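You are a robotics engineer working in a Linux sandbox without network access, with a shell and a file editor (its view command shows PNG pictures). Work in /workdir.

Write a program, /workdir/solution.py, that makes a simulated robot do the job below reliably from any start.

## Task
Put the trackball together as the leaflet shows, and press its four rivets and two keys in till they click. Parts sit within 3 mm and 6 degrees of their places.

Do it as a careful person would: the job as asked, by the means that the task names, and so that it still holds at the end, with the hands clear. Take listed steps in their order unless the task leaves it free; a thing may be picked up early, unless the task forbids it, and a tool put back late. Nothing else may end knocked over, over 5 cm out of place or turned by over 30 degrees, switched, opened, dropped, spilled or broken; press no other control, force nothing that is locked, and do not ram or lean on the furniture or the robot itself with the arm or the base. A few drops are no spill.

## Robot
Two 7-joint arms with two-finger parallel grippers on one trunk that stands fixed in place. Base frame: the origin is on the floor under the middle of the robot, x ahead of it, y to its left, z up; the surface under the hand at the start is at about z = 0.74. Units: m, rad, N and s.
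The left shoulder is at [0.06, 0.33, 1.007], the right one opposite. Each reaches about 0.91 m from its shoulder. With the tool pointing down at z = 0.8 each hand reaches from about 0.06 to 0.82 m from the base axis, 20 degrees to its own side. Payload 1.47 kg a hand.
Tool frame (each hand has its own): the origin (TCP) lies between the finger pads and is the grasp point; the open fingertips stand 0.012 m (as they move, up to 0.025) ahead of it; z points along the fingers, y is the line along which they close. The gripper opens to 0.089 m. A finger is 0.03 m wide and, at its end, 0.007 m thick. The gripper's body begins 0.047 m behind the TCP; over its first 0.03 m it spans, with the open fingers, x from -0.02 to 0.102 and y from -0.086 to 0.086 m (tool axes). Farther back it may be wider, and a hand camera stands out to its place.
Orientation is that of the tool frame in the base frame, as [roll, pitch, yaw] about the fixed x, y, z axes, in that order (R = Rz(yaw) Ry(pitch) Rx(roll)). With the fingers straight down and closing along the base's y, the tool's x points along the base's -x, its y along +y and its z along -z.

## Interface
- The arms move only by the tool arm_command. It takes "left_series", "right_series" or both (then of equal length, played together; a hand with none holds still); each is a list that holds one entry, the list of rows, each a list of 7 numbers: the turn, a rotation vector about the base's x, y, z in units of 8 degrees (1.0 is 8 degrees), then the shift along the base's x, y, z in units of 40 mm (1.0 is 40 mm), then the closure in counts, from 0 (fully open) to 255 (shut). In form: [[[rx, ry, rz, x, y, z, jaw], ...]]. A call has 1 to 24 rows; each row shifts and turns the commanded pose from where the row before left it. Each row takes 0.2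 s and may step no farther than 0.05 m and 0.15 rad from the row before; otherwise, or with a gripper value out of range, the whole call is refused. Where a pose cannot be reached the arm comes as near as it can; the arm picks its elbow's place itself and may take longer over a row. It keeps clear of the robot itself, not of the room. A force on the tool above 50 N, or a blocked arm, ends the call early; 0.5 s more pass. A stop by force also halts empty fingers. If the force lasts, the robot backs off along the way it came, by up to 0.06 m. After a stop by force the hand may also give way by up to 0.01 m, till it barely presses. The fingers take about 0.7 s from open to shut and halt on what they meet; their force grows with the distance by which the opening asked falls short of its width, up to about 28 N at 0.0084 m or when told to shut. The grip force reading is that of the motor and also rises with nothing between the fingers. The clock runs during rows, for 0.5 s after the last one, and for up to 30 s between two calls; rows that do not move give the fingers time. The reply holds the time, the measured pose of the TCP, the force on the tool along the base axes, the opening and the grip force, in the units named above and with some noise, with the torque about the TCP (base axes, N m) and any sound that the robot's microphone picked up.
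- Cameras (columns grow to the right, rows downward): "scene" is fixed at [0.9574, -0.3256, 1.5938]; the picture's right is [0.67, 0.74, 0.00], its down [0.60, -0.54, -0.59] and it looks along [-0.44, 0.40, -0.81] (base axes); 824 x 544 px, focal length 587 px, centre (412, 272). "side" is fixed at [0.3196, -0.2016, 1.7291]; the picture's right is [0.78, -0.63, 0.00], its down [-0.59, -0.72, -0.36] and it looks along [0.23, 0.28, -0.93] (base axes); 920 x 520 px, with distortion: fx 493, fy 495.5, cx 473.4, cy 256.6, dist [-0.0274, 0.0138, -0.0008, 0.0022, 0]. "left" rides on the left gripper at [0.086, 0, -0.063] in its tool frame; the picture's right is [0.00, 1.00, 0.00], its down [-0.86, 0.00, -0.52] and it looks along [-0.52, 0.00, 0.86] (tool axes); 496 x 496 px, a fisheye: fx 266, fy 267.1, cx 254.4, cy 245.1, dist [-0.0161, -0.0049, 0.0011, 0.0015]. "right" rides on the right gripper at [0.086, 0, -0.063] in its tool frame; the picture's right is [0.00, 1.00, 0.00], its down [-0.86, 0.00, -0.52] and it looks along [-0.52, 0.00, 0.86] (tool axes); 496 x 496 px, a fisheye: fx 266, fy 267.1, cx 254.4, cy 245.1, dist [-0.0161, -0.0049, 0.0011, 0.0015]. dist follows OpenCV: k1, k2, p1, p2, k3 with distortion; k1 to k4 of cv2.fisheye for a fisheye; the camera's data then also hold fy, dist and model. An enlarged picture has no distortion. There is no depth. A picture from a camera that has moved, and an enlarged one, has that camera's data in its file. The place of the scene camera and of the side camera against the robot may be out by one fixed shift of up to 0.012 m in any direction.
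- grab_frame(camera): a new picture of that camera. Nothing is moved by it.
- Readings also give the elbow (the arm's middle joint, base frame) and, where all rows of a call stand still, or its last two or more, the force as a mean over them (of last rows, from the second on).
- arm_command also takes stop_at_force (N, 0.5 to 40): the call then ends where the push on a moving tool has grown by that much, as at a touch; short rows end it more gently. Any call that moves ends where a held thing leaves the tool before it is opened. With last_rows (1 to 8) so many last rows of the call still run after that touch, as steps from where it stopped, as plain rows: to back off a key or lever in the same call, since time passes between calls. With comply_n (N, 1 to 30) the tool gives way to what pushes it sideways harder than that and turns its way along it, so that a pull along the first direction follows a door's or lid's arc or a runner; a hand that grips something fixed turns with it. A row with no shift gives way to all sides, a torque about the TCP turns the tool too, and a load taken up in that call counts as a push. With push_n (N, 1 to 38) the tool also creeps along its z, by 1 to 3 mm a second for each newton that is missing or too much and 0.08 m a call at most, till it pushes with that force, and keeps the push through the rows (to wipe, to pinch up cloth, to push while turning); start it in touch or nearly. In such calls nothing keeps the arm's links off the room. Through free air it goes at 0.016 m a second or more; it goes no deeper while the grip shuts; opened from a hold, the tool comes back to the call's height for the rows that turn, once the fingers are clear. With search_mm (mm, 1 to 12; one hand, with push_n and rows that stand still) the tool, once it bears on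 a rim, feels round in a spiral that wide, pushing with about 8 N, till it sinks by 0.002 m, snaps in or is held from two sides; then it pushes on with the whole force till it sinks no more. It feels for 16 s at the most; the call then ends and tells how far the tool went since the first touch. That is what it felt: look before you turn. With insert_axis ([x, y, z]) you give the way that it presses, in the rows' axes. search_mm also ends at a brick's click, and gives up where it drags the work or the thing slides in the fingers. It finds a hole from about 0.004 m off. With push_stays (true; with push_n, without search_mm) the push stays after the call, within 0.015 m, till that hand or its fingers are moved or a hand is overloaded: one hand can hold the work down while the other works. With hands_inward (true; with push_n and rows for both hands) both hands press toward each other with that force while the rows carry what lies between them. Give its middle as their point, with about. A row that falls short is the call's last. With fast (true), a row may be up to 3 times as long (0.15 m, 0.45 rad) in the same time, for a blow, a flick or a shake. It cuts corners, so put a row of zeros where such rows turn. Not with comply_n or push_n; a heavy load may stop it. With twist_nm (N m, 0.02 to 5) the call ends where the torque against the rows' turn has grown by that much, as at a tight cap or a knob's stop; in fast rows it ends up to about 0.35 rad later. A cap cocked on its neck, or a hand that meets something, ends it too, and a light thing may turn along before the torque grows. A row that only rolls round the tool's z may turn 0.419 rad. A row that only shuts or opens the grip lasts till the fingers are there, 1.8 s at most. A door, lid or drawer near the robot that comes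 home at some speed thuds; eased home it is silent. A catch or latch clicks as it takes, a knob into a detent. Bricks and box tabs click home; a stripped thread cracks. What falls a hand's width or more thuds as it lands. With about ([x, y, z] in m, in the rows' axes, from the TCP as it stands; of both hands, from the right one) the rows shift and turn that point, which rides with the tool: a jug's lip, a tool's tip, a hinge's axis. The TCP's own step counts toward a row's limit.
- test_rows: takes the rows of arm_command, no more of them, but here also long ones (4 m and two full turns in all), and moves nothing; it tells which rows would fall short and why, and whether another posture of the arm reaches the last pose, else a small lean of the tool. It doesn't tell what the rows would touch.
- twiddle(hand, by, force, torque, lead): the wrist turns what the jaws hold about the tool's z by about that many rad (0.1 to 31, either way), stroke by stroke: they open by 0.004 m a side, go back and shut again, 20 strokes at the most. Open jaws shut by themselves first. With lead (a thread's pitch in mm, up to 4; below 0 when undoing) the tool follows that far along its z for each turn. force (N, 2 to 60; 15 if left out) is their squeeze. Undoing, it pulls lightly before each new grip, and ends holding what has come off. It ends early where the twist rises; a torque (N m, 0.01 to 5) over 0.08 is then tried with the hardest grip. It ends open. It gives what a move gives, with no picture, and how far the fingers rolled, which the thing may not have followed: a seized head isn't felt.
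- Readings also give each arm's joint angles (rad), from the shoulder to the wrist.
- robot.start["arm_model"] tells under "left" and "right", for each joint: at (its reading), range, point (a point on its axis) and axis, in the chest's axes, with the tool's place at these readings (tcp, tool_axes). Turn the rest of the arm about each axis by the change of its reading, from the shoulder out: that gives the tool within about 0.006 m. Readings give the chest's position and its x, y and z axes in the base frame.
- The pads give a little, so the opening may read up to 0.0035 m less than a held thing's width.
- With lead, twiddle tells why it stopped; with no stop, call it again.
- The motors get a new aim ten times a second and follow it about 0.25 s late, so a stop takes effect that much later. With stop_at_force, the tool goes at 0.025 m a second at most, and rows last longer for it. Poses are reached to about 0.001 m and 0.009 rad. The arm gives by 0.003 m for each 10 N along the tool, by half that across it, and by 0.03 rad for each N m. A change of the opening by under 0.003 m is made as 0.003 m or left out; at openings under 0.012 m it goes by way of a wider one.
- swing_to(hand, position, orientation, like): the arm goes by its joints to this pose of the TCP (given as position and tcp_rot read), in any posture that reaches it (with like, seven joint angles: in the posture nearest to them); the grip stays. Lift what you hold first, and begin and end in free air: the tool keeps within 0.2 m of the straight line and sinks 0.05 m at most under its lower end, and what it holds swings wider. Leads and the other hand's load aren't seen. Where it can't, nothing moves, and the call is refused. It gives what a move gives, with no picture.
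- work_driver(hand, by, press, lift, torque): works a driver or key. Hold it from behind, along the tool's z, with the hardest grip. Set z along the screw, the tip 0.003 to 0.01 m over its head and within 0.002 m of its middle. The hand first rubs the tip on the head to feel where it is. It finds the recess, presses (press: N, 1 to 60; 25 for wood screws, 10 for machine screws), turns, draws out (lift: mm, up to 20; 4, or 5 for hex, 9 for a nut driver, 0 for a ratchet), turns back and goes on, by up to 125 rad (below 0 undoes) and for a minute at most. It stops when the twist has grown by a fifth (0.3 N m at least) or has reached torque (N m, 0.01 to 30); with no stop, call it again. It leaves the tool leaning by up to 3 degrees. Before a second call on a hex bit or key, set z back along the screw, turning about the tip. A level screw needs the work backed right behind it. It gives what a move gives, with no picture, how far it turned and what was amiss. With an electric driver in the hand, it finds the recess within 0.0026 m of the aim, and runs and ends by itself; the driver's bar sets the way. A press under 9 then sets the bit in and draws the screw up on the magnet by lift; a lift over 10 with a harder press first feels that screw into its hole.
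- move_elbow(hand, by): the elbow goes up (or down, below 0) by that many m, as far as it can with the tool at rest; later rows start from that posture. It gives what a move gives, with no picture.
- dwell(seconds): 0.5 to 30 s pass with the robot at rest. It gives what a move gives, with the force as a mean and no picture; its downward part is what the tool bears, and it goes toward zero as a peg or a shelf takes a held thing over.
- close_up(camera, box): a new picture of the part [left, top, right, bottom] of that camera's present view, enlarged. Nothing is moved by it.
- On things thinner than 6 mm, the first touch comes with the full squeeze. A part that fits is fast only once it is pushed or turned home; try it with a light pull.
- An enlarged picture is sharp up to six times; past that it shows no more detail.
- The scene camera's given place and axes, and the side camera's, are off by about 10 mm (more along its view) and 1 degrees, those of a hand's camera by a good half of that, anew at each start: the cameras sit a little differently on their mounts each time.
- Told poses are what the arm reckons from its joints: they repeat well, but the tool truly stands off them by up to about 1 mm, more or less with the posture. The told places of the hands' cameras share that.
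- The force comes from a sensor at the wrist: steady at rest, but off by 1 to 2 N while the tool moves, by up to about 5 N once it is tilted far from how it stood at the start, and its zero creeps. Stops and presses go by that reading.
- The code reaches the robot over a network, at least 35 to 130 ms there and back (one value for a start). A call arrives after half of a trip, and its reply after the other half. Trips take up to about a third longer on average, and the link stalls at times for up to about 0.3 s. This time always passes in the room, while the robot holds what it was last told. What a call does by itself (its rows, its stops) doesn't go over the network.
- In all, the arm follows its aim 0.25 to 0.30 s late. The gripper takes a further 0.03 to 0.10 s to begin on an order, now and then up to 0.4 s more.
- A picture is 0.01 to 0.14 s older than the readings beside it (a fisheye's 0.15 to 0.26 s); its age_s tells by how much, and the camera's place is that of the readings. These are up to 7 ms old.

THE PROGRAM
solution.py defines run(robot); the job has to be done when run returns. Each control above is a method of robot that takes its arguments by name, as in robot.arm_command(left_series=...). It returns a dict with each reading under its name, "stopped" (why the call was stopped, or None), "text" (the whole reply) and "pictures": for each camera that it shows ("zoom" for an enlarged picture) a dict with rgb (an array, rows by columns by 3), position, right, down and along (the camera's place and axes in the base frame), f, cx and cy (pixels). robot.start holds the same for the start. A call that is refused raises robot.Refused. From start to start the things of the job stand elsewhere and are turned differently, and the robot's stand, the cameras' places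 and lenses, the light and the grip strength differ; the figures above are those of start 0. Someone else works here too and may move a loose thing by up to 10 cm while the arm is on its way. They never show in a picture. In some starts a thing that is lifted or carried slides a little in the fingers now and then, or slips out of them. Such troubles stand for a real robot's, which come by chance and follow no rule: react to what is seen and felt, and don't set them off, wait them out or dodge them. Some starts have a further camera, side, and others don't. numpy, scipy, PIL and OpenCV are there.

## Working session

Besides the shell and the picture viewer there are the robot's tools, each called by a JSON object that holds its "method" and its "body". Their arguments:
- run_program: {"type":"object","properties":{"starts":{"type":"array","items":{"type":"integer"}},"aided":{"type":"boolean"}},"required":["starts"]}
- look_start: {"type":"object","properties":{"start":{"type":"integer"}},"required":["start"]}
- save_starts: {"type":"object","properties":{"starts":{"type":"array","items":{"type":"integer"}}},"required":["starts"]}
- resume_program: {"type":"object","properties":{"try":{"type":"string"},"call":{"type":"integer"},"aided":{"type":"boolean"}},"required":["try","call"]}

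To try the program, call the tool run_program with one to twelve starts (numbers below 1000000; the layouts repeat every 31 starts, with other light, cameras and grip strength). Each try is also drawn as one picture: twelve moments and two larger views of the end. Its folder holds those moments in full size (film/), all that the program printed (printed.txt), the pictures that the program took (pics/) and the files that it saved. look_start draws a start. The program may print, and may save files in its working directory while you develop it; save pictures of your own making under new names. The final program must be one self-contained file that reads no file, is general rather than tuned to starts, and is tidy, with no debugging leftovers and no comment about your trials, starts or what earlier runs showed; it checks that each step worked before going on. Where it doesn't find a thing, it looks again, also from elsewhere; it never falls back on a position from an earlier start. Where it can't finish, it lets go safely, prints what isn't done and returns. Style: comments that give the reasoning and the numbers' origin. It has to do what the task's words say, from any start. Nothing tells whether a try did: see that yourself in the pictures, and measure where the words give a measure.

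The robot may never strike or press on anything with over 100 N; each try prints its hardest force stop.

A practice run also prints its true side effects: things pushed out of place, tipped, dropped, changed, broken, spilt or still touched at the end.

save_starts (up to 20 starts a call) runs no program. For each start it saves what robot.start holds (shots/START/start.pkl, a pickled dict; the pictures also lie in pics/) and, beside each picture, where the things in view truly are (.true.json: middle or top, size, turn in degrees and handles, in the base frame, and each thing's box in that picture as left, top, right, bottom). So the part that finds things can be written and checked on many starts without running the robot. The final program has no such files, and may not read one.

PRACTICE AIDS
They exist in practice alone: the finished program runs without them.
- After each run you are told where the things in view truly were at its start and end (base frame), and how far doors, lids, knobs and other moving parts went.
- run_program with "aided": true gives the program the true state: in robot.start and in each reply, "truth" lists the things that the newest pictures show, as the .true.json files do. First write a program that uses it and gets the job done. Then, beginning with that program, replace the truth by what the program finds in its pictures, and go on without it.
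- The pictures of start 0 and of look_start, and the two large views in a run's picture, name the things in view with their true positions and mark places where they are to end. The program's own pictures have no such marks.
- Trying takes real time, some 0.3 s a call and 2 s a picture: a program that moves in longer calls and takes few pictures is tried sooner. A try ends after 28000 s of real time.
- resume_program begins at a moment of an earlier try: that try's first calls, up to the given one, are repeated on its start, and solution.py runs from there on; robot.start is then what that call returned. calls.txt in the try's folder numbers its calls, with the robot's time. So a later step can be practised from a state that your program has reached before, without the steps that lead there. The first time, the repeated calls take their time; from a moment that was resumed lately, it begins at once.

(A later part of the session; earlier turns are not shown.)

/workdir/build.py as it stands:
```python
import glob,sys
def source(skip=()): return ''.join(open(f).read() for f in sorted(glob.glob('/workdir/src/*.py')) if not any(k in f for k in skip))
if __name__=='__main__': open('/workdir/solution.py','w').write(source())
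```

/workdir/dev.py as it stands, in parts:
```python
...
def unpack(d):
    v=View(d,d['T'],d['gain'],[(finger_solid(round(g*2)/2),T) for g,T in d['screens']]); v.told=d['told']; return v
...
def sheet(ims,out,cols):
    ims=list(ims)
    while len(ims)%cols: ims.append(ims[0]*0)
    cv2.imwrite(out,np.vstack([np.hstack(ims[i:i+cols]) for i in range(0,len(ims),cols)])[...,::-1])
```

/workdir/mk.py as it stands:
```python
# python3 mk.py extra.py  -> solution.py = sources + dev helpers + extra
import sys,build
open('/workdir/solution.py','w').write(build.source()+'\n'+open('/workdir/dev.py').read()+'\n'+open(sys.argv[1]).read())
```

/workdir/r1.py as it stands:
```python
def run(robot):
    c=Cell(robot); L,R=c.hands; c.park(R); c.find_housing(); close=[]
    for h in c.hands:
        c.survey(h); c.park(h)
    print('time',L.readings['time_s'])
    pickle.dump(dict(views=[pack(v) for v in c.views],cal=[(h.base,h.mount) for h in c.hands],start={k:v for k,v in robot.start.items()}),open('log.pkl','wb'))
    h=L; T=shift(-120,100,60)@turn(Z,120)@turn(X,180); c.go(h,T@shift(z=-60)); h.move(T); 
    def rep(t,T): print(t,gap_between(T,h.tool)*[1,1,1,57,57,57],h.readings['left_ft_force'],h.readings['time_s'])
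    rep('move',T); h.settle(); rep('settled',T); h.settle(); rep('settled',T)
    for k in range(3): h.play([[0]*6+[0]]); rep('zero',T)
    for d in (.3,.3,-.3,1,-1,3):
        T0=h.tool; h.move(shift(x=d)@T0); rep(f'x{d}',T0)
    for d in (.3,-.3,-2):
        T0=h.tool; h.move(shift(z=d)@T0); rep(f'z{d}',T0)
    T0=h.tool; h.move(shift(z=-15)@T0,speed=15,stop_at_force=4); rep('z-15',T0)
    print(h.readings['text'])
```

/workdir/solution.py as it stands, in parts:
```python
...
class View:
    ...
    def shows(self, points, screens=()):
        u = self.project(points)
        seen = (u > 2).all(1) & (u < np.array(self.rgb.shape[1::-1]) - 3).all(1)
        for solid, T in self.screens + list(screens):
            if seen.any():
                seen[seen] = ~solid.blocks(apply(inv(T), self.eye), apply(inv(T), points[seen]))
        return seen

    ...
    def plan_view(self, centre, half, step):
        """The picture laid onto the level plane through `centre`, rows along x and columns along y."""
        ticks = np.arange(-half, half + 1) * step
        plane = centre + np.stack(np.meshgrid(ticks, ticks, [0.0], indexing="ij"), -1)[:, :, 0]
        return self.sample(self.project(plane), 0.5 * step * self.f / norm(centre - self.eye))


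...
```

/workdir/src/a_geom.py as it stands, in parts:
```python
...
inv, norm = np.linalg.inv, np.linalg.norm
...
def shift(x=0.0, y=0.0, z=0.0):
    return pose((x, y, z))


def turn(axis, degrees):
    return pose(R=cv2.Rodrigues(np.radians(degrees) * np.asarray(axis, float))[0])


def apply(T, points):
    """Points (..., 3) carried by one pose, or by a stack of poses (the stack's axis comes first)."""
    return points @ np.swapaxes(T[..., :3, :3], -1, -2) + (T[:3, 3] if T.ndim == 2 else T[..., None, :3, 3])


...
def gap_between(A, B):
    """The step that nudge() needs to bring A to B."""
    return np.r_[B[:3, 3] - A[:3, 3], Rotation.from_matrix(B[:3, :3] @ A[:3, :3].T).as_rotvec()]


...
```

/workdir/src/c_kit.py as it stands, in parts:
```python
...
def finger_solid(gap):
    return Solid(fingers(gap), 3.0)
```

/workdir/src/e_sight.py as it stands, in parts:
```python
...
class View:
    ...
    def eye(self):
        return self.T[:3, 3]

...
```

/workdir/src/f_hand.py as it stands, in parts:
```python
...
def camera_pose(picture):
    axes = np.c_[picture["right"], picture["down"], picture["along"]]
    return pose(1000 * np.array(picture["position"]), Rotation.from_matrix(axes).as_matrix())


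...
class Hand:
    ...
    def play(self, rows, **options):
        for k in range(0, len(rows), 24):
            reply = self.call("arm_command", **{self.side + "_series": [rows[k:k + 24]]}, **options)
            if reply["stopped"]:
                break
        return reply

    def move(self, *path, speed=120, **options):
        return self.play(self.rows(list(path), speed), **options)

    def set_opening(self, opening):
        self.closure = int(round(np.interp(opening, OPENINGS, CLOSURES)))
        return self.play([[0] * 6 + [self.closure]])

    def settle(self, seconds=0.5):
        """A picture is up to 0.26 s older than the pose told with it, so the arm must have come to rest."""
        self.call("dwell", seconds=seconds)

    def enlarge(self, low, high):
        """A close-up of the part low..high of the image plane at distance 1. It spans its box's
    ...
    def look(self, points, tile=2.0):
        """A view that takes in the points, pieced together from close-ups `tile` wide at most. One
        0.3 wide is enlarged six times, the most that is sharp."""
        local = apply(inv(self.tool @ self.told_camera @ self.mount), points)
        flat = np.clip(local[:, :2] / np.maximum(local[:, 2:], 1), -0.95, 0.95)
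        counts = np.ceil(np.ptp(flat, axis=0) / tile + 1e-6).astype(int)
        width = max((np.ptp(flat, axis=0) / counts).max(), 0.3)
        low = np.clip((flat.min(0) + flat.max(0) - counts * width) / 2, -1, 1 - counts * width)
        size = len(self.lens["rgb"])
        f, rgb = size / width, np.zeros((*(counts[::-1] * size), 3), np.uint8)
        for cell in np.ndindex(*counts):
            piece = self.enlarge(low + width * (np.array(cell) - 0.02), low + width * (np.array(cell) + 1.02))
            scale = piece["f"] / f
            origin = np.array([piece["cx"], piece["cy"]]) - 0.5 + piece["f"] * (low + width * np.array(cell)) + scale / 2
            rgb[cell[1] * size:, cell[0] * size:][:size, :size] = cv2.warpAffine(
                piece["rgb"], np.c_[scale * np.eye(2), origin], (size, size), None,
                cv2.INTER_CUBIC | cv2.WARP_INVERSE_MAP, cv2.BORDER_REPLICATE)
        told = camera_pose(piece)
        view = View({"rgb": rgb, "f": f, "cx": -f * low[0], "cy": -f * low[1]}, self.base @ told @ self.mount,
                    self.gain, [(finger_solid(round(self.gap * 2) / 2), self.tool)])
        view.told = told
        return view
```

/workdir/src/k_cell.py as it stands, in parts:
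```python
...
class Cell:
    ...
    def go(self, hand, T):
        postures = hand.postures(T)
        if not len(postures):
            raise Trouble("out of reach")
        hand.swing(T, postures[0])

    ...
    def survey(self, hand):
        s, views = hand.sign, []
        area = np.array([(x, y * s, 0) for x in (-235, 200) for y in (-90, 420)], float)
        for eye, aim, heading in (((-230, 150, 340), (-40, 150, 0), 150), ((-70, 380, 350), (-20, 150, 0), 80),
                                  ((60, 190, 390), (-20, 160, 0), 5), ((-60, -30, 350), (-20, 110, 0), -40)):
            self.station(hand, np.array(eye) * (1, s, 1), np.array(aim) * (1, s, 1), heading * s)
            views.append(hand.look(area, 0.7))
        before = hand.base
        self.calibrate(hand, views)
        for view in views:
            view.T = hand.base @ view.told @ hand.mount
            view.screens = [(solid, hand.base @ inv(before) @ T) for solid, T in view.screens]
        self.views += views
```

```bash
cd /workdir; cat runs/011_start0/printed.txt; ls runs/011_start0/pics/*zoom.png | wc -l
```

```text
left [ 4.21  5.48 -0.01 -0.    0.   -0.    1.   -2.63 -3.15  0.01 -0.   -0.01] [[ 0.09  0.04  0.24  0.29 -0.75  0.12]
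 [-0.14  0.   -0.14  0.05 -1.14  0.3 ]
 [ 0.08 -0.02 -0.19 -0.31 -0.71 -0.13]
 [-0.04 -0.02  0.09 -0.    1.45 -0.29]]
right [ 4.94  7.95  0.66  0.    0.   -0.01  0.56 -2.09  6.58  0.   -0.01 -0.  ] [[-0.07  0.04 -0.19  0.89  0.4  -0.24]
 [ 0.12  0.04  0.1   1.04 -0.69  0.11]
 [ 0.04 -0.08  0.05 -1.53 -0.36  0.48]
 [-0.09 -0.01  0.04 -0.48 -0.32 -0.35]]
time 55.9
move [-0.08  0.07  0.18  0.08  0.15  0.05] [-0.3, 0.2, -0.3] 63.5
settled [-0.08  0.07 -0.02  0.04 -0.01  0.05] [-0.5, 0.4, -0.4] 64.5
settled [-0.08  0.07  0.08  0.04 -0.01  0.05] [-0.4, 0.3, -0.4] 65.6
zero [-0.08  0.07  0.08  0.04 -0.01  0.05] [-0.3, 0.1, -0.3] 66.4
zero [-0.08  0.07  0.08  0.04 -0.01  0.05] [-0.5, 0.1, -0.5] 67.1
zero [-0.08  0.07  0.08  0.04 -0.01  0.05] [-0.2, 0.0, -0.3] 67.9
x0.3 [ 0.1  0.  -0.   0.   0.   0. ] [-0.2, 0.3, -0.4] 68.7
x0.3 [-0.1 -0.   0.   0.   0.   0. ] [-0.4, 0.2, -0.5] 69.5
x-0.3 [0. 0. 0. 0. 0. 0.] [-0.4, 0.1, -0.3] 70.2
x1 [ 1.5  0.3 -0.   0.   0.   0. ] [-0.5, 0.2, -0.3] 71.0
x-1 [-1.5 -0.4  0.2  0.   0.   0. ] [0.0, 0.2, -0.2] 71.8
x3 [ 3.4   0.21 -0.2   0.    0.    0.  ] [-0.4, 0.1, 0.0] 72.5
z0.3 [-0.2 -0.1  0.   0.   0.   0. ] [-0.3, 0.1, 0.0] 73.3
z-0.3 [ 0.1  0.  -0.   0.   0.   0. ] [-0.4, 0.0, 0.1] 74.1
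z-2 [-0.    0.1  -2.2   0.1   0.06 -0.  ] [-0.3, -0.1, -0.1] 74.9
z-15 [ -0.02   0.1  -15.4   -0.06   0.11   0.  ] [-0.4, 0.1, -0.5] 76.7
time_s: 76.7
left_position: [0.5038, 0.0903, 0.7925]
left_tcp_rot: [-3.141, -0.002, 2.093]
left_ft_force: [-0.4, 0.1, -0.5]
left_torque: [-0.02, -0.06, 0.0]
left_finger_gap: 0.0887
left_grasp_force: 0.0
left_joint angles: [0.513, 0.374, -0.019, 2.101, 0.009, 0.667, 2.583]
left_elbow: [0.1961, 0.254, 1.2609]
right_position: [0.3002, -0.4307, 1.0501]
right_tcp_rot: [3.138, -0.002, 2.096]
right_ft_force: [0.0, 0.0, 0.3]
right_torque: [-0.01, 0.01, 0.01]
right_finger_gap: 0.0887
right_grasp_force: 0.2
right_joint angles: [-0.339, -0.763, -0.042, 2.436, -0.026, 1.466, -2.461]
right_elbow: [-0.096, -0.277, 1.2548]
left joints allow a turn about the tool's z of: [6.283, -1.222]
chest position: [0.0001, 0.0001, 1.0068]
chest axes: [[1.0, 0.0, 0.0], [0.0, 1.0, 0.0], [0.0, 0.0, 1.0]]
52
```

```bash
cd /workdir && sed -n 66,80p runs/011_start0/calls.txt; cat >> dev.py <<'E'
def resumed(robot,run):
    D=pickle.load(open(f'/workdir/runs/{run}/log.pkl','rb')); now=dict(robot.start)
    class Rb:
        start=D['start']
        def __getattr__(s,k): return getattr(robot,k)
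    c=Cell(Rb()); c.hands[0].readings.update({k:v for k,v in now.items() if k!='pictures'})
    for h,(b,m) in zip(c.hands,D['cal']): h.base,h.mount=b,m
    c.views=[unpack(d) for d in D['views']]
    return c
E
cat > r2.py <<'E'
def run(robot):
    print([k for k in robot.start if 'left' not in k and 'right' not in k])
    c=resumed(robot,'011_start0'); h=c.hands[0]; rng=np.random.default_rng(0)
    def e(T): return gap_between(T,h.tool)[:3]
    # do tiny steps add up?
    T0=h.tool
    for k in range(6): h.move(shift(x=.3)@h.tool); print('tiny',e(T0))
    T0=h.tool
    for name,speed in (('direct',120),('direct',10),('down10',40),('down10',10),('down10f',10),('updown',40),('diag',20)):
        E=[];F=[]
        for k in range(5):
            if name.startswith('down'): h.move(shift(z=10)@T0)
            T=shift(*rng.uniform(-1,1,2))@T0; o={'stop_at_force':5} if name.endswith('f') else {}
            if name=='updown': h.move(shift(z=5)@T,T,speed=speed)
            elif name=='diag': h.move(shift(3,3,5)@T,T,speed=speed)
            else: h.move(T,speed=speed,**o)
            E.append(e(T)); h.settle(); F.append(e(T))
        print(name,speed); print(np.c_[E,F])
E
python3 mk.py r2.py
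```

```text
66 50.4 s dwell
67 50.5 s close_up
68 50.5 s close_up
69 50.6 s close_up
70 50.7 s close_up
71 50.8 s close_up
72 50.8 s close_up
73 55.9 s swing_to
74 62.3 s swing_to
75 63.5 s arm_command
76 64.5 s dwell
77 65.6 s dwell
78 66.4 s arm_command
79 67.1 s arm_command
80 67.9 s arm_command
```

{"method": "resume_program", "body": {"try": "011_start0", "call": 78}}

```text
start 0: the program ran to its end; ended at 161 s after 91 calls; force stops 0; side effects: none; picture: runs/012_start0/film.png
truly, at the start (base frame, m): encoder roller middle [0.609, 0.23, 0.76], turned 129.0 degrees; encoder roller middle [0.496, 0.08, 0.76], turned 46.0 degrees; idler roller middle [0.402, 0.176, 0.748], turned -35.0 degrees; optical sensor middle [0.552, 0.308, 0.766], turned 116.0 degrees; optical sensor middle [0.488, 0.296, 0.766], turned -100.0 degrees; click switch middle [0.408, -0.046, 0.75], turned 105.0 degrees; click switch middle [0.765, 0.273, 0.75], turned -31.0 degrees; yellow ball middle [0.628, 0.115, 0.779], turned 12.0 degrees; trackball cover middle [0.639, -0.18, 0.766], turned 6.0 degrees; push rivet middle [0.505, -0.12, 0.757], turned -86.0 degrees; push rivet middle [0.504, -0.278, 0.757], turned -119.0 degrees; push rivet middle [0.517, -0.325, 0.757], turned -52.0 degrees; push rivet middle [0.483, -0.363, 0.745], turned -111.0 degrees; click key middle [0.602, -0.338, 0.757], turned -139.0 degrees; click key middle [0.528, -0.365, 0.75], turned 11.0 degrees; trackball housing middle [0.62, -0.01, 0.777], turned -90.0 degrees
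truly, at the end (base frame, m): encoder roller middle [0.609, 0.23, 0.76], turned 129.0 degrees; encoder roller middle [0.496, 0.08, 0.76], turned 46.0 degrees; idler roller middle [0.402, 0.176, 0.748], turned -35.0 degrees; optical sensor middle [0.552, 0.308, 0.766], turned 116.0 degrees; optical sensor middle [0.488, 0.296, 0.766], turned -100.0 degrees; click switch middle [0.408, -0.046, 0.75], turned 105.0 degrees; click switch middle [0.765, 0.273, 0.75], turned -31.0 degrees; yellow ball middle [0.628, 0.115, 0.779], turned 12.0 degrees; trackball cover middle [0.639, -0.18, 0.766], turned 6.0 degrees; push rivet middle [0.505, -0.12, 0.757], turned -86.0 degrees; push rivet middle [0.504, -0.278, 0.757], turned -119.0 degrees; push rivet middle [0.517, -0.325, 0.757], turned -52.0 degrees; push rivet middle [0.483, -0.363, 0.745], turned -111.0 degrees; click key middle [0.602, -0.338, 0.757], turned -139.0 degrees; click key middle [0.528, -0.365, 0.75], turned 11.0 degrees; trackball kit board middle [0.595, -0.01, 0.752], turned -90.0 degrees
['stopped', 'text', 'time_s', 'chest position', 'chest axes', 'pictures', 'arm_model']
tiny [0. 0. 0.]
tiny [0. 0. 0.]
tiny [ 0.8 -0.5 -0.1]
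tiny [1.5 0.3 0.1]
tiny [ 1.4  0.2 -0. ]
tiny [ 1.5  0.2 -0. ]
direct 120
[[ 0.43 -0.14 -0.    0.43 -0.04 -0.  ]
 [ 0.02  0.26  0.    0.12  0.37 -0.1 ]
 [-0.63 -0.73 -0.   -0.73 -0.83 -0.1 ]
 [ 0.58  0.34 -0.1   0.48  0.24 -0.2 ]
 [ 0.61 -0.17 -0.1   0.61 -0.17 -0.1 ]]
direct 10
[[-0.13  0.3   0.1  -0.13  0.4  -0.  ]
 [-0.21  0.33 -0.   -0.21  0.33 -0.  ]
 [ 0.04  0.05 -0.    0.04  0.05 -0.  ]
 [-0.22 -0.68 -0.   -0.22 -0.68 -0.  ]
 [ 0.2   0.15  0.    0.2   0.15 -0.1 ]]
down10 40
[[ 0.04 -0.05 -0.2   0.24  0.05 -0.1 ]
 [-0.44  0.11 -0.2  -0.34  0.01 -0.  ]
 [-0.83 -0.27 -0.4  -0.73 -0.27 -0.2 ]
 [ 0.3   0.14  0.4   0.1   0.14  0.4 ]
 [-0.27 -0.4  -0.1  -0.07 -0.5   0.2 ]]
down10 10
[[ 0.12  0.62 -0.    0.22  0.52  0.2 ]
 [ 0.73 -0.34  0.8   0.73 -0.34  0.9 ]
 [ 0.15 -0.02 -0.    0.35 -0.12  0.2 ]
 [-0.17 -0.18  0.6  -0.07 -0.18  0.7 ]
 [-0.37 -0.21 -0.2   0.03 -0.41 -0.2 ]]
down10f 10
[[ 0.66 -0.14  0.1   0.66 -0.04  0.3 ]
 [-0.19  0.22  0.2  -0.09  0.12  0.3 ]
 [-0.38 -0.38 -0.3  -0.28 -0.48  0.  ]
 [ 0.45 -0.25 -0.2   0.55 -0.25  0.  ]
 [ 0.63  0.43  0.1   0.93  0.33  0.4 ]]
updown 40
[[-0.27 -0.18 -0.2  -0.27 -0.28 -0.4 ]
 [ 0.05 -0.32 -0.1   0.05 -0.22 -0.  ]
 [ 0.23  0.4  -0.5   0.43  0.3  -0.2 ]
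 [-0.9  -0.09  0.3  -1.1   0.1   0.  ]
 [ 0.64  0.4   0.5   0.74 -0.    0.1 ]]
diag 20
[[-0.01 -0.3   0.2   0.39 -0.2   0.1 ]
 [-0.48 -0.26  0.   -0.28 -0.16  0.1 ]
 [-0.6   0.55  0.5  -0.4   0.65  0.6 ]
 [ 0.1  -0.19 -0.6   0.2  -0.09 -0.4 ]
 [ 0.27 -0.61 -0.4   0.47 -0.61 -0.1 ]]
```

```bash
cd /workdir && cat > r2.py <<'E'
def run(robot):
    c=resumed(robot,'011_start0'); h=c.hands[0]; rng=np.random.default_rng(0)
    def e(T): return gap_between(T,h.tool)[:3]
    T0=shift(-120,100,60)@turn(Z,120)@turn(X,180); A=[T0]
    def mv(*path,speed=100,pad=0,**o):
        rows=[]; R=h.base[:3,:3].T
        for B in path:
            st=gap_between(A[0],B); n=int(norm(st[:3])/(.2*speed))+1; A[0]=B
            rows+=[(np.r_[0,0,0,R@st[:3]/40]/n).tolist()+[0]]*n
        h.play(rows+[[0]*7]*pad,**o)
    for k in range(10): mv(shift(x=.3*k+.3)@T0); print('tiny',e(T0),e(A[0]),h.joints)
    for name,speed in (('direct',120),('down',40),('down',10),('downf',10),('updown',40),('diag',20),('diag',100)):
        E=[];F=[]
        for k in range(6):
            if name.startswith('down'): mv(shift(z=10)@T0)
            T=shift(*rng.uniform(-1,1,2))@T0; o={'stop_at_force':5} if name.endswith('f') else {}
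            if name=='updown': mv(shift(z=5)@T,T,speed=speed)
            elif name=='diag': mv(shift(0,4,5)@T,T,speed=speed)
            else: mv(T,speed=speed,**o)
            E.append(e(T)); h.settle(); F.append(e(T))
        print(name,speed); print(np.c_[E,F])
E
python3 mk.py r2.py
```

```text
(no output)
```

{"method": "resume_program", "body": {"try": "011_start0", "call": 78}}

```text
start 0: the program ran to its end; ended at 184 s after 112 calls; force stops 0; side effects: none; picture: runs/013_start0/film.png
truly, at the start (base frame, m): encoder roller middle [0.609, 0.23, 0.76], turned 129.0 degrees; encoder roller middle [0.496, 0.08, 0.76], turned 46.0 degrees; idler roller middle [0.402, 0.176, 0.748], turned -35.0 degrees; optical sensor middle [0.552, 0.308, 0.766], turned 116.0 degrees; optical sensor middle [0.488, 0.296, 0.766], turned -100.0 degrees; click switch middle [0.408, -0.046, 0.75], turned 105.0 degrees; click switch middle [0.765, 0.273, 0.75], turned -31.0 degrees; yellow ball middle [0.628, 0.115, 0.779], turned 12.0 degrees; trackball cover middle [0.639, -0.18, 0.766], turned 6.0 degrees; push rivet middle [0.505, -0.12, 0.757], turned -86.0 degrees; push rivet middle [0.504, -0.278, 0.757], turned -119.0 degrees; push rivet middle [0.517, -0.325, 0.757], turned -52.0 degrees; push rivet middle [0.483, -0.363, 0.745], turned -111.0 degrees; click key middle [0.602, -0.338, 0.757], turned -139.0 degrees; click key middle [0.528, -0.365, 0.75], turned 11.0 degrees; trackball housing middle [0.62, -0.01, 0.777], turned -90.0 degrees
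truly, at the end (base frame, m): encoder roller middle [0.609, 0.23, 0.76], turned 129.0 degrees; encoder roller middle [0.496, 0.08, 0.76], turned 46.0 degrees; idler roller middle [0.402, 0.176, 0.748], turned -35.0 degrees; optical sensor middle [0.552, 0.308, 0.766], turned 116.0 degrees; optical sensor middle [0.488, 0.296, 0.766], turned -100.0 degrees; click switch middle [0.408, -0.046, 0.75], turned 105.0 degrees; click switch middle [0.765, 0.273, 0.75], turned -31.0 degrees; yellow ball middle [0.628, 0.115, 0.779], turned 12.0 degrees; trackball cover middle [0.639, -0.18, 0.766], turned 6.0 degrees; push rivet middle [0.505, -0.12, 0.757], turned -86.0 degrees; push rivet middle [0.504, -0.278, 0.757], turned -119.0 degrees; push rivet middle [0.517, -0.325, 0.757], turned -52.0 degrees; push rivet middle [0.483, -0.363, 0.745], turned -111.0 degrees; click key middle [0.602, -0.338, 0.757], turned -139.0 degrees; click key middle [0.528, -0.365, 0.75], turned 11.0 degrees; trackball kit board middle [0.595, -0.01, 0.752], turned -90.0 degrees
0.7   2.59]
tiny [-0.08 -0.03  0.18] [-0.68 -0.03  0.18] [ 0.52  0.33 -0.02  2.11  0.01  0.7   2.59]
tiny [ 0.72 -0.52  0.08] [-0.18 -0.52  0.08] [ 0.52  0.33 -0.02  2.1   0.01  0.71  2.59]
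tiny [1.42 0.28 0.18] [0.22 0.28 0.18] [ 0.52  0.33 -0.02  2.1   0.01  0.71  2.58]
tiny [1.32 0.18 0.18] [-0.18  0.18  0.18] [ 0.52  0.33 -0.02  2.1   0.01  0.71  2.59]
tiny [1.42 0.18 0.18] [-0.38  0.18  0.18] [ 0.52  0.33 -0.02  2.1   0.01  0.71  2.59]
tiny [ 2.12 -0.42  0.18] [ 0.02 -0.42  0.18] [ 0.52  0.34 -0.02  2.1   0.01  0.71  2.59]
tiny [ 2.12 -0.32  0.18] [-0.28 -0.32  0.18] [ 0.52  0.34 -0.02  2.1   0.01  0.71  2.59]
tiny [2.82 0.28 0.28] [0.12 0.28 0.28] [ 0.51  0.34 -0.02  2.1   0.01  0.71  2.58]
tiny [2.72 0.18 0.18] [-0.28  0.18  0.18] [ 0.51  0.34 -0.02  2.1   0.01  0.71  2.58]
direct 120
[[-0.05 -0.07  0.18  0.05  0.03  0.18]
 [ 0.54 -0.16 -0.12  0.54 -0.06 -0.12]
 [-0.41  0.35  0.38 -0.41  0.25  0.38]
 [ 0.    0.62  0.38  0.    0.62  0.38]
 [ 0.13  0.2   0.38  0.13  0.2   0.38]
 [-0.31  0.17  0.08 -0.21  0.27  0.08]]
down 40
[[ 0.01 -0.09  0.58  0.1   0.21 -0.32]
 [ 0.26  0.02  0.48  0.26  0.12  0.48]
 [-0.51 -0.41  0.48 -0.61 -0.41  0.48]
 [-0.28 -0.77  0.08 -0.18 -0.67  0.28]
 [-0.13 -0.98  0.28 -0.03 -0.88  0.38]
 [ 0.28 -0.72  0.38  0.18 -0.72  0.38]]
down 10
[[-0.11  0.01 -0.42 -0.11  0.11 -0.42]
 [-0.38  0.01 -0.32 -0.28 -0.09 -0.12]
 [ 0.25  0.27 -0.82  0.35  0.17 -0.52]
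 [ 0.54  0.6  -1.12  0.54  0.5  -1.12]
 [ 0.75  0.43 -0.92  0.64  0.53 -1.02]
 [ 0.57  0.75 -1.62  0.67  0.75 -1.32]]
downf 10
[[ 0.24 -0.2  -2.12  0.34 -0.3  -1.82]
 [ 0.15  0.06 -1.22  0.15  0.06 -1.22]
 [ 0.17  0.73 -2.12 -0.13  0.63 -2.12]
 [-0.27  0.4  -2.22 -0.17  0.4  -2.02]
 [-0.07 -0.91 -2.12 -0.07 -0.91 -1.92]
 [ 0.16 -0.47 -2.82  0.16 -0.47 -2.62]]
updown 40
[[-0.15 -0.09 -2.42 -0.15 -0.09 -2.52]
 [-0.26 -0.3  -2.32 -0.26 -0.3  -2.12]
 [-0.13 -0.24 -2.52 -0.13 -0.14 -2.42]
 [-0.05 -0.53 -2.22 -0.05 -0.43 -2.12]
 [-0.49 -0.12 -2.12 -0.59 -0.22 -1.92]
 [ 0.26 -0.53 -2.32  0.16 -0.43 -2.32]]
diag 20
[[-0.29 -0.62 -2.32 -0.19 -0.62 -2.22]
 [ 0.34 -0.59 -2.02  0.24 -0.39 -2.12]
 [-0.18 -0.17 -2.82 -0.38 -0.37 -2.32]
 [-0.08 -1.11 -2.32 -0.18 -0.91 -2.42]
 [-0.21 -0.14 -2.12 -0.21  0.06 -2.12]
 [ 0.06 -0.28 -2.52  0.06 -0.28 -2.52]]
diag 100
[[-0.47 -0.54 -2.22 -0.57 -0.24 -2.32]
 [-0.08 -0.78 -2.62 -0.18 -0.58 -2.62]
 [-0.13 -0.92 -2.62 -0.03 -0.62 -2.72]
 [ 0.02 -0.34 -2.02 -0.28 -0.25 -2.22]
 [-0.4  -0.62 -2.02 -0.5  -0.52 -2.12]
 [-0.24 -0.3  -2.32 -0.14 -0.1  -2.32]]
```

```bash
cd /workdir && cat > r2.py <<'E'
def run(robot):
    c=resumed(robot,'011_start0'); h=c.hands[0]; np.set_printoptions(precision=3)
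    T0=h.tool
    for k in range(14): h.move(shift(x=.15)@h.tool); print('tiny',gap_between(T0,h.tool)[:3],h.joints)
    for opening,pitch,roll in ((20,0,0),(20,20,0),(20,45,0),(20,-25,0),(0,0,0),(60,0,0),(20,0,30)):
        h.move(shift(z=20)@h.tool); h.set_opening(opening)
        R=turn(Z,20)@turn(X,180)@turn(Y,pitch)@turn(X,roll); g=h.gap
        P=apply(R,finger_solid(g).edge[:,:3]); low=P[P[:,2].argmin()]
        T=shift(*(np.array([-120,-30,0])-low*[pitch!=0,pitch!=0,1]))@R
        c.go(h,shift(z=40)@T) if opening==20 and pitch==0 and roll==0 else None
        h.move(shift(z=30)@T); h.move(shift(z=4)@T); h.settle(); f0=np.array(h.readings['left_ft_force'])
        r=h.move(shift(z=-5)@T,speed=3,stop_at_force=3); h.settle(); f=np.array(h.readings['left_ft_force'])-f0
        print(opening,pitch,roll,round(g,1),'lowest',apply(h.tool,finger_solid(g).edge[:,:3])[:,2].min().round(2),f,r['stopped'])
    print(r['text'])
E
python3 mk.py r2.py
```

```text
(no output)
```

{"method": "resume_program", "body": {"try": "011_start0", "call": 78}}

```text
start 0: the program ran to its end; ended at 142 s after 64 calls; force stops 0; side effects: tb kit is still touched; picture: runs/014_start0/film.png
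truly, at the start (base frame, m): encoder roller middle [0.609, 0.23, 0.76], turned 129.0 degrees; encoder roller middle [0.496, 0.08, 0.76], turned 46.0 degrees; idler roller middle [0.402, 0.176, 0.748], turned -35.0 degrees; optical sensor middle [0.552, 0.308, 0.766], turned 116.0 degrees; optical sensor middle [0.488, 0.296, 0.766], turned -100.0 degrees; click switch middle [0.408, -0.046, 0.75], turned 105.0 degrees; click switch middle [0.765, 0.273, 0.75], turned -31.0 degrees; yellow ball middle [0.628, 0.115, 0.779], turned 12.0 degrees; trackball cover middle [0.639, -0.18, 0.766], turned 6.0 degrees; push rivet middle [0.505, -0.12, 0.757], turned -86.0 degrees; push rivet middle [0.504, -0.278, 0.757], turned -119.0 degrees; push rivet middle [0.517, -0.325, 0.757], turned -52.0 degrees; push rivet middle [0.483, -0.363, 0.745], turned -111.0 degrees; click key middle [0.602, -0.338, 0.757], turned -139.0 degrees; click key middle [0.528, -0.365, 0.75], turned 11.0 degrees; trackball housing middle [0.62, -0.01, 0.777], turned -90.0 degrees
truly, at the end (base frame, m): encoder roller middle [0.609, 0.23, 0.76], turned 129.0 degrees; encoder roller middle [0.496, 0.08, 0.76], turned 46.0 degrees; idler roller middle [0.402, 0.176, 0.748], turned -35.0 degrees; optical sensor middle [0.552, 0.308, 0.766], turned 116.0 degrees; optical sensor middle [0.488, 0.295, 0.766], turned -100.0 degrees; click switch middle [0.408, -0.046, 0.75], turned 105.0 degrees; click switch middle [0.765, 0.273, 0.75], turned -31.0 degrees; yellow ball middle [0.628, 0.115, 0.779], turned 12.0 degrees; trackball cover middle [0.639, -0.18, 0.766], turned 6.0 degrees; push rivet middle [0.505, -0.12, 0.757], turned -86.0 degrees; push rivet middle [0.504, -0.278, 0.757],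 turned -119.0 degrees; push rivet middle [0.517, -0.325, 0.757], turned -52.0 degrees; push rivet middle [0.483, -0.363, 0.745], turned -111.0 degrees; click key middle [0.602, -0.338, 0.757], turned -139.0 degrees; click key middle [0.528, -0.365, 0.75], turned 11.0 degrees; trackball kit board middle [0.595, -0.01, 0.752], turned -90.0 degrees
.002] [ 0.515  0.332 -0.017  2.101  0.007  0.707  2.587]
tiny [ 1.799  0.304 -0.002] [ 0.515  0.332 -0.017  2.101  0.007  0.707  2.587]
20 0 0 19.6 lowest 0.15 [ 0.1 -0.2  0.3] stopped in row 9 (left hand): the force on the tool changed by as much as was asked; the commanded pose now lies on the row's line, as far along as the tool got
20 20 0 19.6 lowest 1.19 [-0.1  0.7  0.6] stopped in row 9 (left hand): the force on the tool changed by as much as was asked; the commanded pose now lies on the row's line, as far along as the tool got
20 45 0 19.6 lowest 1.32 [-0.3  0.  -0.1] stopped in row 9 (left hand): the force on the tool changed by as much as was asked; the commanded pose now lies on the row's line, as far along as the tool got
20 -25 0 19.6 lowest 1.13 [-0.1  0.1  0.8] stopped in row 8 (left hand): the force on the tool changed by as much as was asked; the commanded pose now lies on the row's line, as far along as the tool got
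0 0 0 0.0 lowest 0.03 [0.2 0.1 0. ] stopped in row 9 (left hand): the force on the tool changed by as much as was asked; the commanded pose now lies on the row's line, as far along as the tool got
60 0 0 60.4 lowest 0.18 [-0.3  0.4  0.5] stopped in row 10 (left hand): the force on the tool changed by as much as was asked; the commanded pose now lies on the row's line, as far along as the tool got
20 0 30 20.4 lowest -0.76 [-0.4  0.6  1.1] stopped in row 13 (left hand): the force on the tool changed by as much as was asked; the commanded pose now lies on the row's line, as far along as the tool got
time_s: 141.0
left_position: [0.5007, -0.0398, 0.7795]
left_tcp_rot: [-2.614, -0.003, 0.349]
left_ft_force: [-0.7, 0.8, 1.0]
left_torque: [0.01, 0.0, -0.02]
left_finger_gap: 0.0201
left_grasp_force: 0.1
left_joint angles: [0.831, 1.026, -0.077, 1.016, -0.157, 1.581, 1.162]
left_elbow: [0.25, 0.1269, 1.1139]
right_position: [0.3003, -0.4306, 1.0501]
right_tcp_rot: [3.138, -0.002, 2.096]
right_ft_force: [0.0, -0.2, 0.4]
right_torque: [0.01, 0.01, 0.01]
right_finger_gap: 0.0887
right_grasp_force: 0.2
right_joint angles: [-0.337, -0.763, -0.042, 2.436, -0.026, 1.466, -2.461]
right_elbow: [-0.096, -0.2779, 1.255]
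left joints allow a turn about the tool's z of: [4.538, -2.094]
chest position: [0.0001, 0.0001, 1.0068]
chest axes: [[1.0, 0.0, 0.0], [0.0, 1.0, 0.0], [0.0, 0.0, 1.0]]
stopped in row 13 (left hand): the force on the tool changed by as much as was asked; the commanded pose now lies on the row's line, as far along as the tool got
```

```bash
cd /workdir && head -22 runs/014_start0/printed.txt
```

```text
tiny [0. 0. 0.] [ 0.515  0.33  -0.017  2.107  0.007  0.705  2.587]
tiny [0. 0. 0.] [ 0.515  0.33  -0.017  2.107  0.007  0.705  2.587]
tiny [0. 0. 0.] [ 0.515  0.33  -0.017  2.107  0.007  0.705  2.587]
tiny [0. 0. 0.] [ 0.515  0.33  -0.017  2.107  0.007  0.705  2.587]
tiny [0. 0. 0.] [ 0.515  0.33  -0.017  2.107  0.007  0.705  2.587]
tiny [0. 0. 0.] [ 0.515  0.33  -0.017  2.107  0.007  0.705  2.587]
tiny [0. 0. 0.] [ 0.515  0.33  -0.017  2.107  0.007  0.705  2.587]
tiny [ 0.901 -0.498 -0.001] [ 0.517  0.332 -0.017  2.103  0.007  0.707  2.588]
tiny [ 0.901 -0.498  0.099] [ 0.517  0.332 -0.017  2.103  0.007  0.707  2.588]
tiny [ 0.901 -0.498  0.099] [ 0.517  0.332 -0.017  2.103  0.007  0.707  2.588]
tiny [1.4   0.003 0.098] [ 0.515  0.332 -0.017  2.101  0.007  0.707  2.587]
tiny [ 1.799  0.304 -0.102] [ 0.515  0.333 -0.017  2.101  0.007  0.707  2.587]
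tiny [ 1.699  0.304 -0.002] [ 0.515  0.332 -0.017  2.101  0.007  0.707  2.587]
tiny [ 1.799  0.304 -0.002] [ 0.515  0.332 -0.017  2.101  0.007  0.707  2.587]
20 0 0 19.6 lowest 0.15 [ 0.1 -0.2  0.3] stopped in row 9 (left hand): the force on the tool changed by as much as was asked; the commanded pose now lies on the row's line, as far along as the tool got
20 20 0 19.6 lowest 1.19 [-0.1  0.7  0.6] stopped in row 9 (left hand): the force on the tool changed by as much as was asked; the commanded pose now lies on the row's line, as far along as the tool got
20 45 0 19.6 lowest 1.32 [-0.3  0.  -0.1] stopped in row 9 (left hand): the force on the tool changed by as much as was asked; the commanded pose now lies on the row's line, as far along as the tool got
20 -25 0 19.6 lowest 1.13 [-0.1  0.1  0.8] stopped in row 8 (left hand): the force on the tool changed by as much as was asked; the commanded pose now lies on the row's line, as far along as the tool got
0 0 0 0.0 lowest 0.03 [0.2 0.1 0. ] stopped in row 9 (left hand): the force on the tool changed by as much as was asked; the commanded pose now lies on the row's line, as far along as the tool got
60 0 0 60.4 lowest 0.18 [-0.3  0.4  0.5] stopped in row 10 (left hand): the force on the tool changed by as much as was asked; the commanded pose now lies on the row's line, as far along as the tool got
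20 0 30 20.4 lowest -0.76 [-0.4  0.6  1.1] stopped in row 13 (left hand): the force on the tool changed by as much as was asked; the commanded pose now lies on the row's line, as far along as the tool got
time_s: 141.0
```

```bash
cd /workdir
cat > t3.py <<'E'
import build,sys; exec(build.source()); exec(open('dev.py').read())
D=pickle.load(open(f'runs/{sys.argv[1]}/log.pkl','rb')); V=[unpack(d) for d in D['views']]
ims=[]
for v in V:
    print(v.rgb.shape,round(v.f),v.eye)
    p=v.plan_view(np.array([-20,0,0.]),460,1.)[230:-220]
    t=np.arange(-460,461); G=np.stack(np.meshgrid(t[230:-220]-20,t,[0.],indexing='ij'),-1).reshape(-1,3)
    p=p*(.35+.65*v.shows(G).reshape(p.shape[:2]))[...,None]
    ims.append(cv2.resize(p[::-1,::-1].astype('u1'),None,fx=.82,fy=.82,interpolation=cv2.INTER_AREA))
sheet([ims[k] for k in (0,4,1,5,2,6,3,7)],'v/m0.png',2)
E
python3 t3.py 011_start0
```

```text
(992, 1488, 3) 815 [-227.7   157.75  341.19]
(992, 1488, 3) 856 [-62.89 389.58 350.04]
(992, 1488, 3) 821 [ 70.14 194.44 391.76]
(992, 1488, 3) 750 [-52.62 -28.86 351.26]
(992, 1488, 3) 812 [-222.53 -145.25  333.98]
(992, 1488, 3) 859 [ -65.91 -372.29  344.09]
(992, 1488, 3) 828 [  63.62 -186.15  383.33]
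(992, 1488, 3) 747 [-52.15  31.81 343.28]
```

View /workdir/v/m0.png

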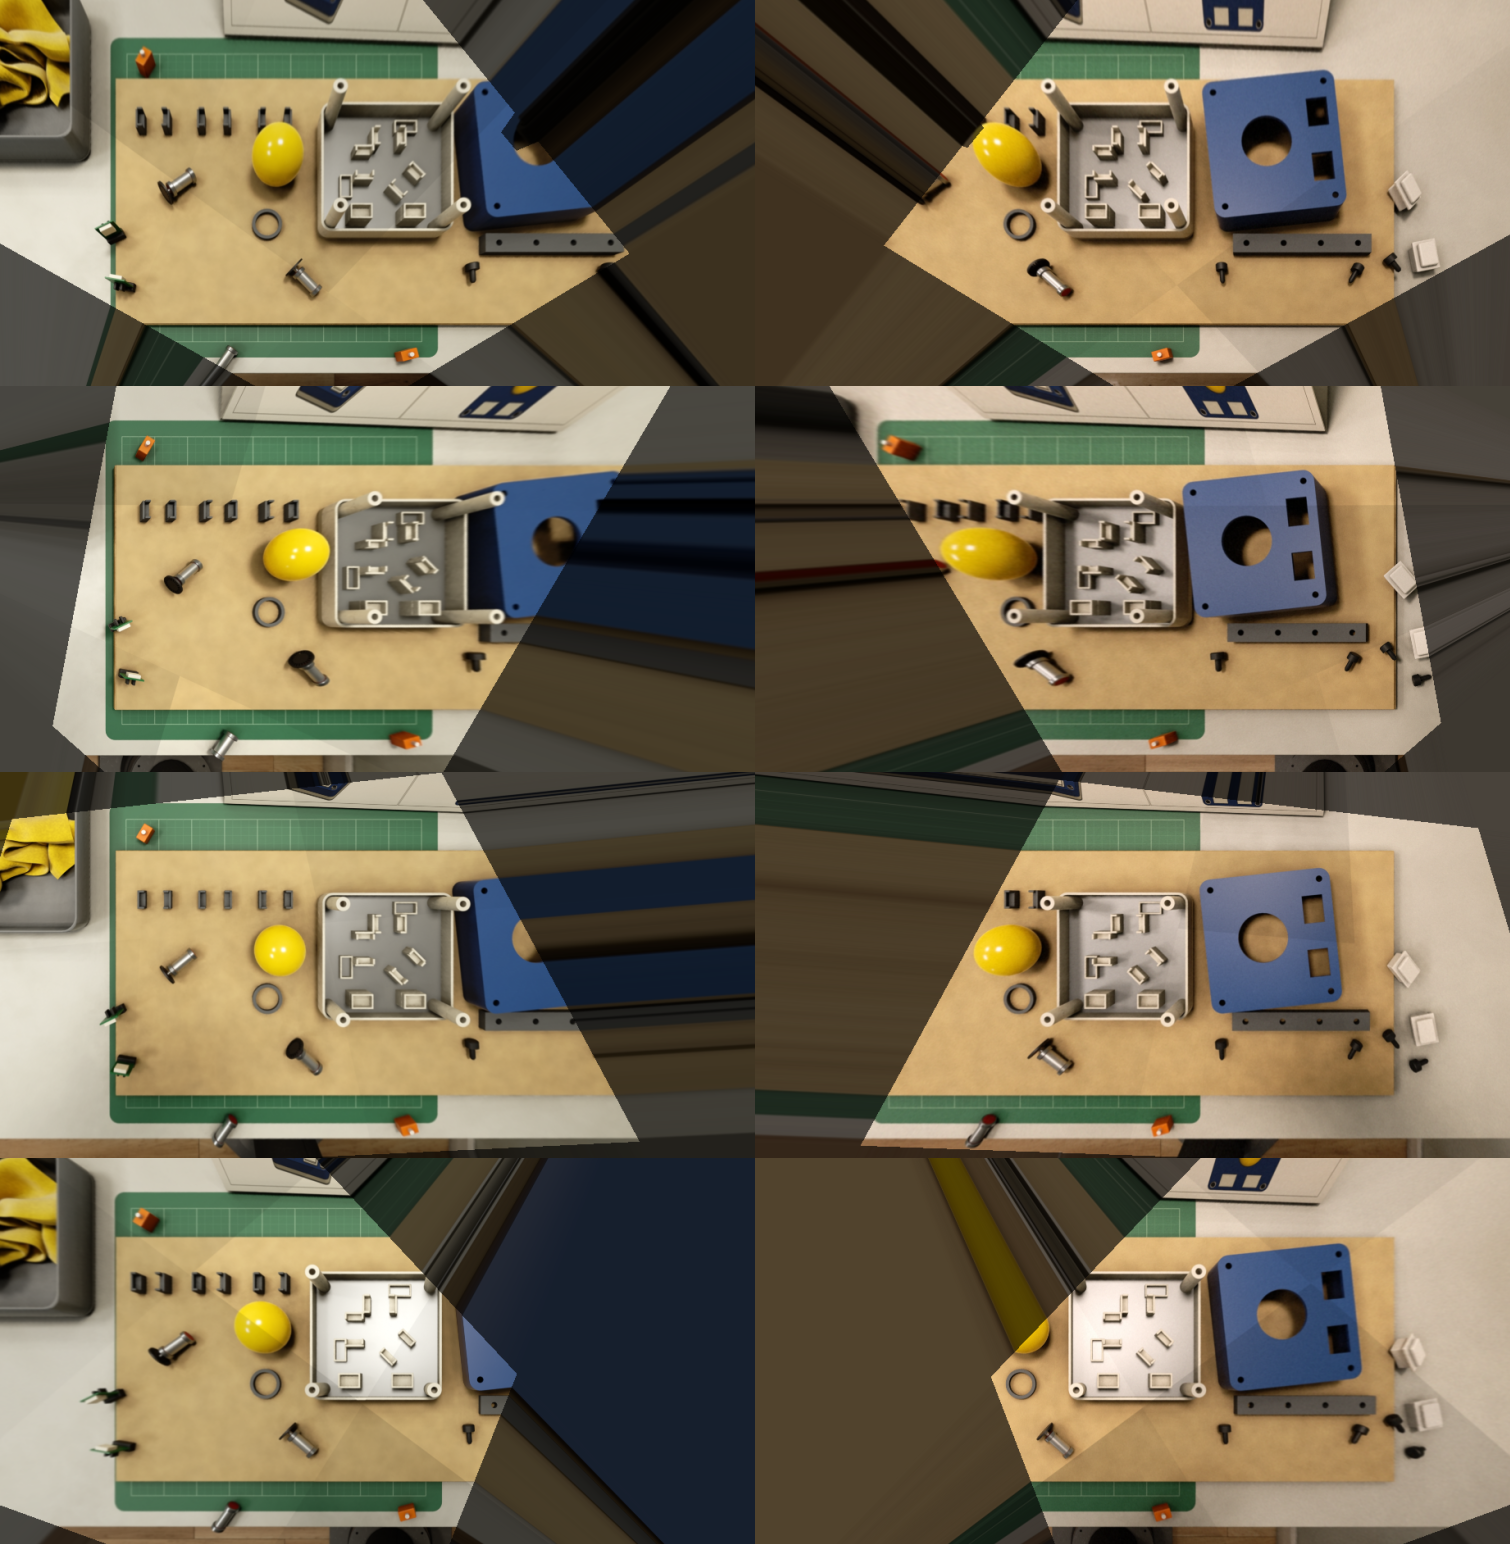

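```bash
cd /workdir && python3 - <<'E'
s=open('src/f_hand.py').read()
i=s.index('        f, rgb = size / width'); j=s.index('        told = camera_pose(piece)')
s=s[:i]+'''        f, rgb = size / width, np.zeros((*(counts[::-1] * size), 3), np.float32)
        for cell in np.ndindex(*counts):
            piece = self.enlarge(low + width * (np.array(cell) - 0.02), low + width * (np.array(cell) + 1.02))
            scale = piece["f"] / f
            origin = np.array([piece["cx"], piece["cy"]]) - 0.5 + piece["f"] * low + scale / 2
            layer = cv2.warpAffine(np.dstack([piece["rgb"], np.ones((size, size))]).astype(np.float32),
                                   np.c_[scale * np.eye(2), origin], rgb.shape[1::-1], None,
                                   cv2.INTER_CUBIC | cv2.WARP_INVERSE_MAP)
            # Each close-up is exposed anew; where it overlaps the ones before, it is matched to them.
            inside = np.abs(layer[..., 3] - 1) < 0.01
            shared = inside & rgb.any(2)
            exposure = rgb[shared].mean() / layer[shared, :3].mean() if shared.any() else 1.0
            own = np.zeros_like(inside)
            own[cell[1] * size:, cell[0] * size:][:size, :size] = True
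            fill = inside & (own | ~shared)
            rgb[fill] = exposure * layer[fill, :3]
        rgb = np.clip(rgb + 0.5, 0, 255).astype(np.uint8)
'''+s[j:]
open('src/f_hand.py','w').write(s)
s=open('src/k_cell.py').read()
s=s.replace("for x in (-235, 200) for y in (-90, 420)","for x in (-235, 225) for y in (-90, 440)").replace("((-230, 150, 340), (-40, 150, 0), 150)","((-240, 170, 360), (-60, 170, 0), 155)")
s=s.replace("hand.look(area, 0.7)","hand.look(area, 0.75)")
open('src/k_cell.py','w').write(s)
s=open('r1.py').read()
s=s[:s.index('    h=L;')]
open('r1.py','w').write(s)
E
python3 mk.py r1.py; grep -n -E "==|  (7[0-9]|8[0-9]|9[0-9]|1[0-9][0-9]) \[" summ.txt | grep -E "==|sensor|switch|key" | awk '{ if ($0 ~ /==/) printf "\n%s:", $3; else printf " %s(%s)", $3, $(NF-2)}'
```

```text
0:
1:
2:
3:
4:
5:
6:
7:
8:
9:
10:
11:
12:
13:
14:
15:
16:
17:
18:
19:
20:
21:
22:
23:
24:
25:
26:
27:
28:
29:
30:
```

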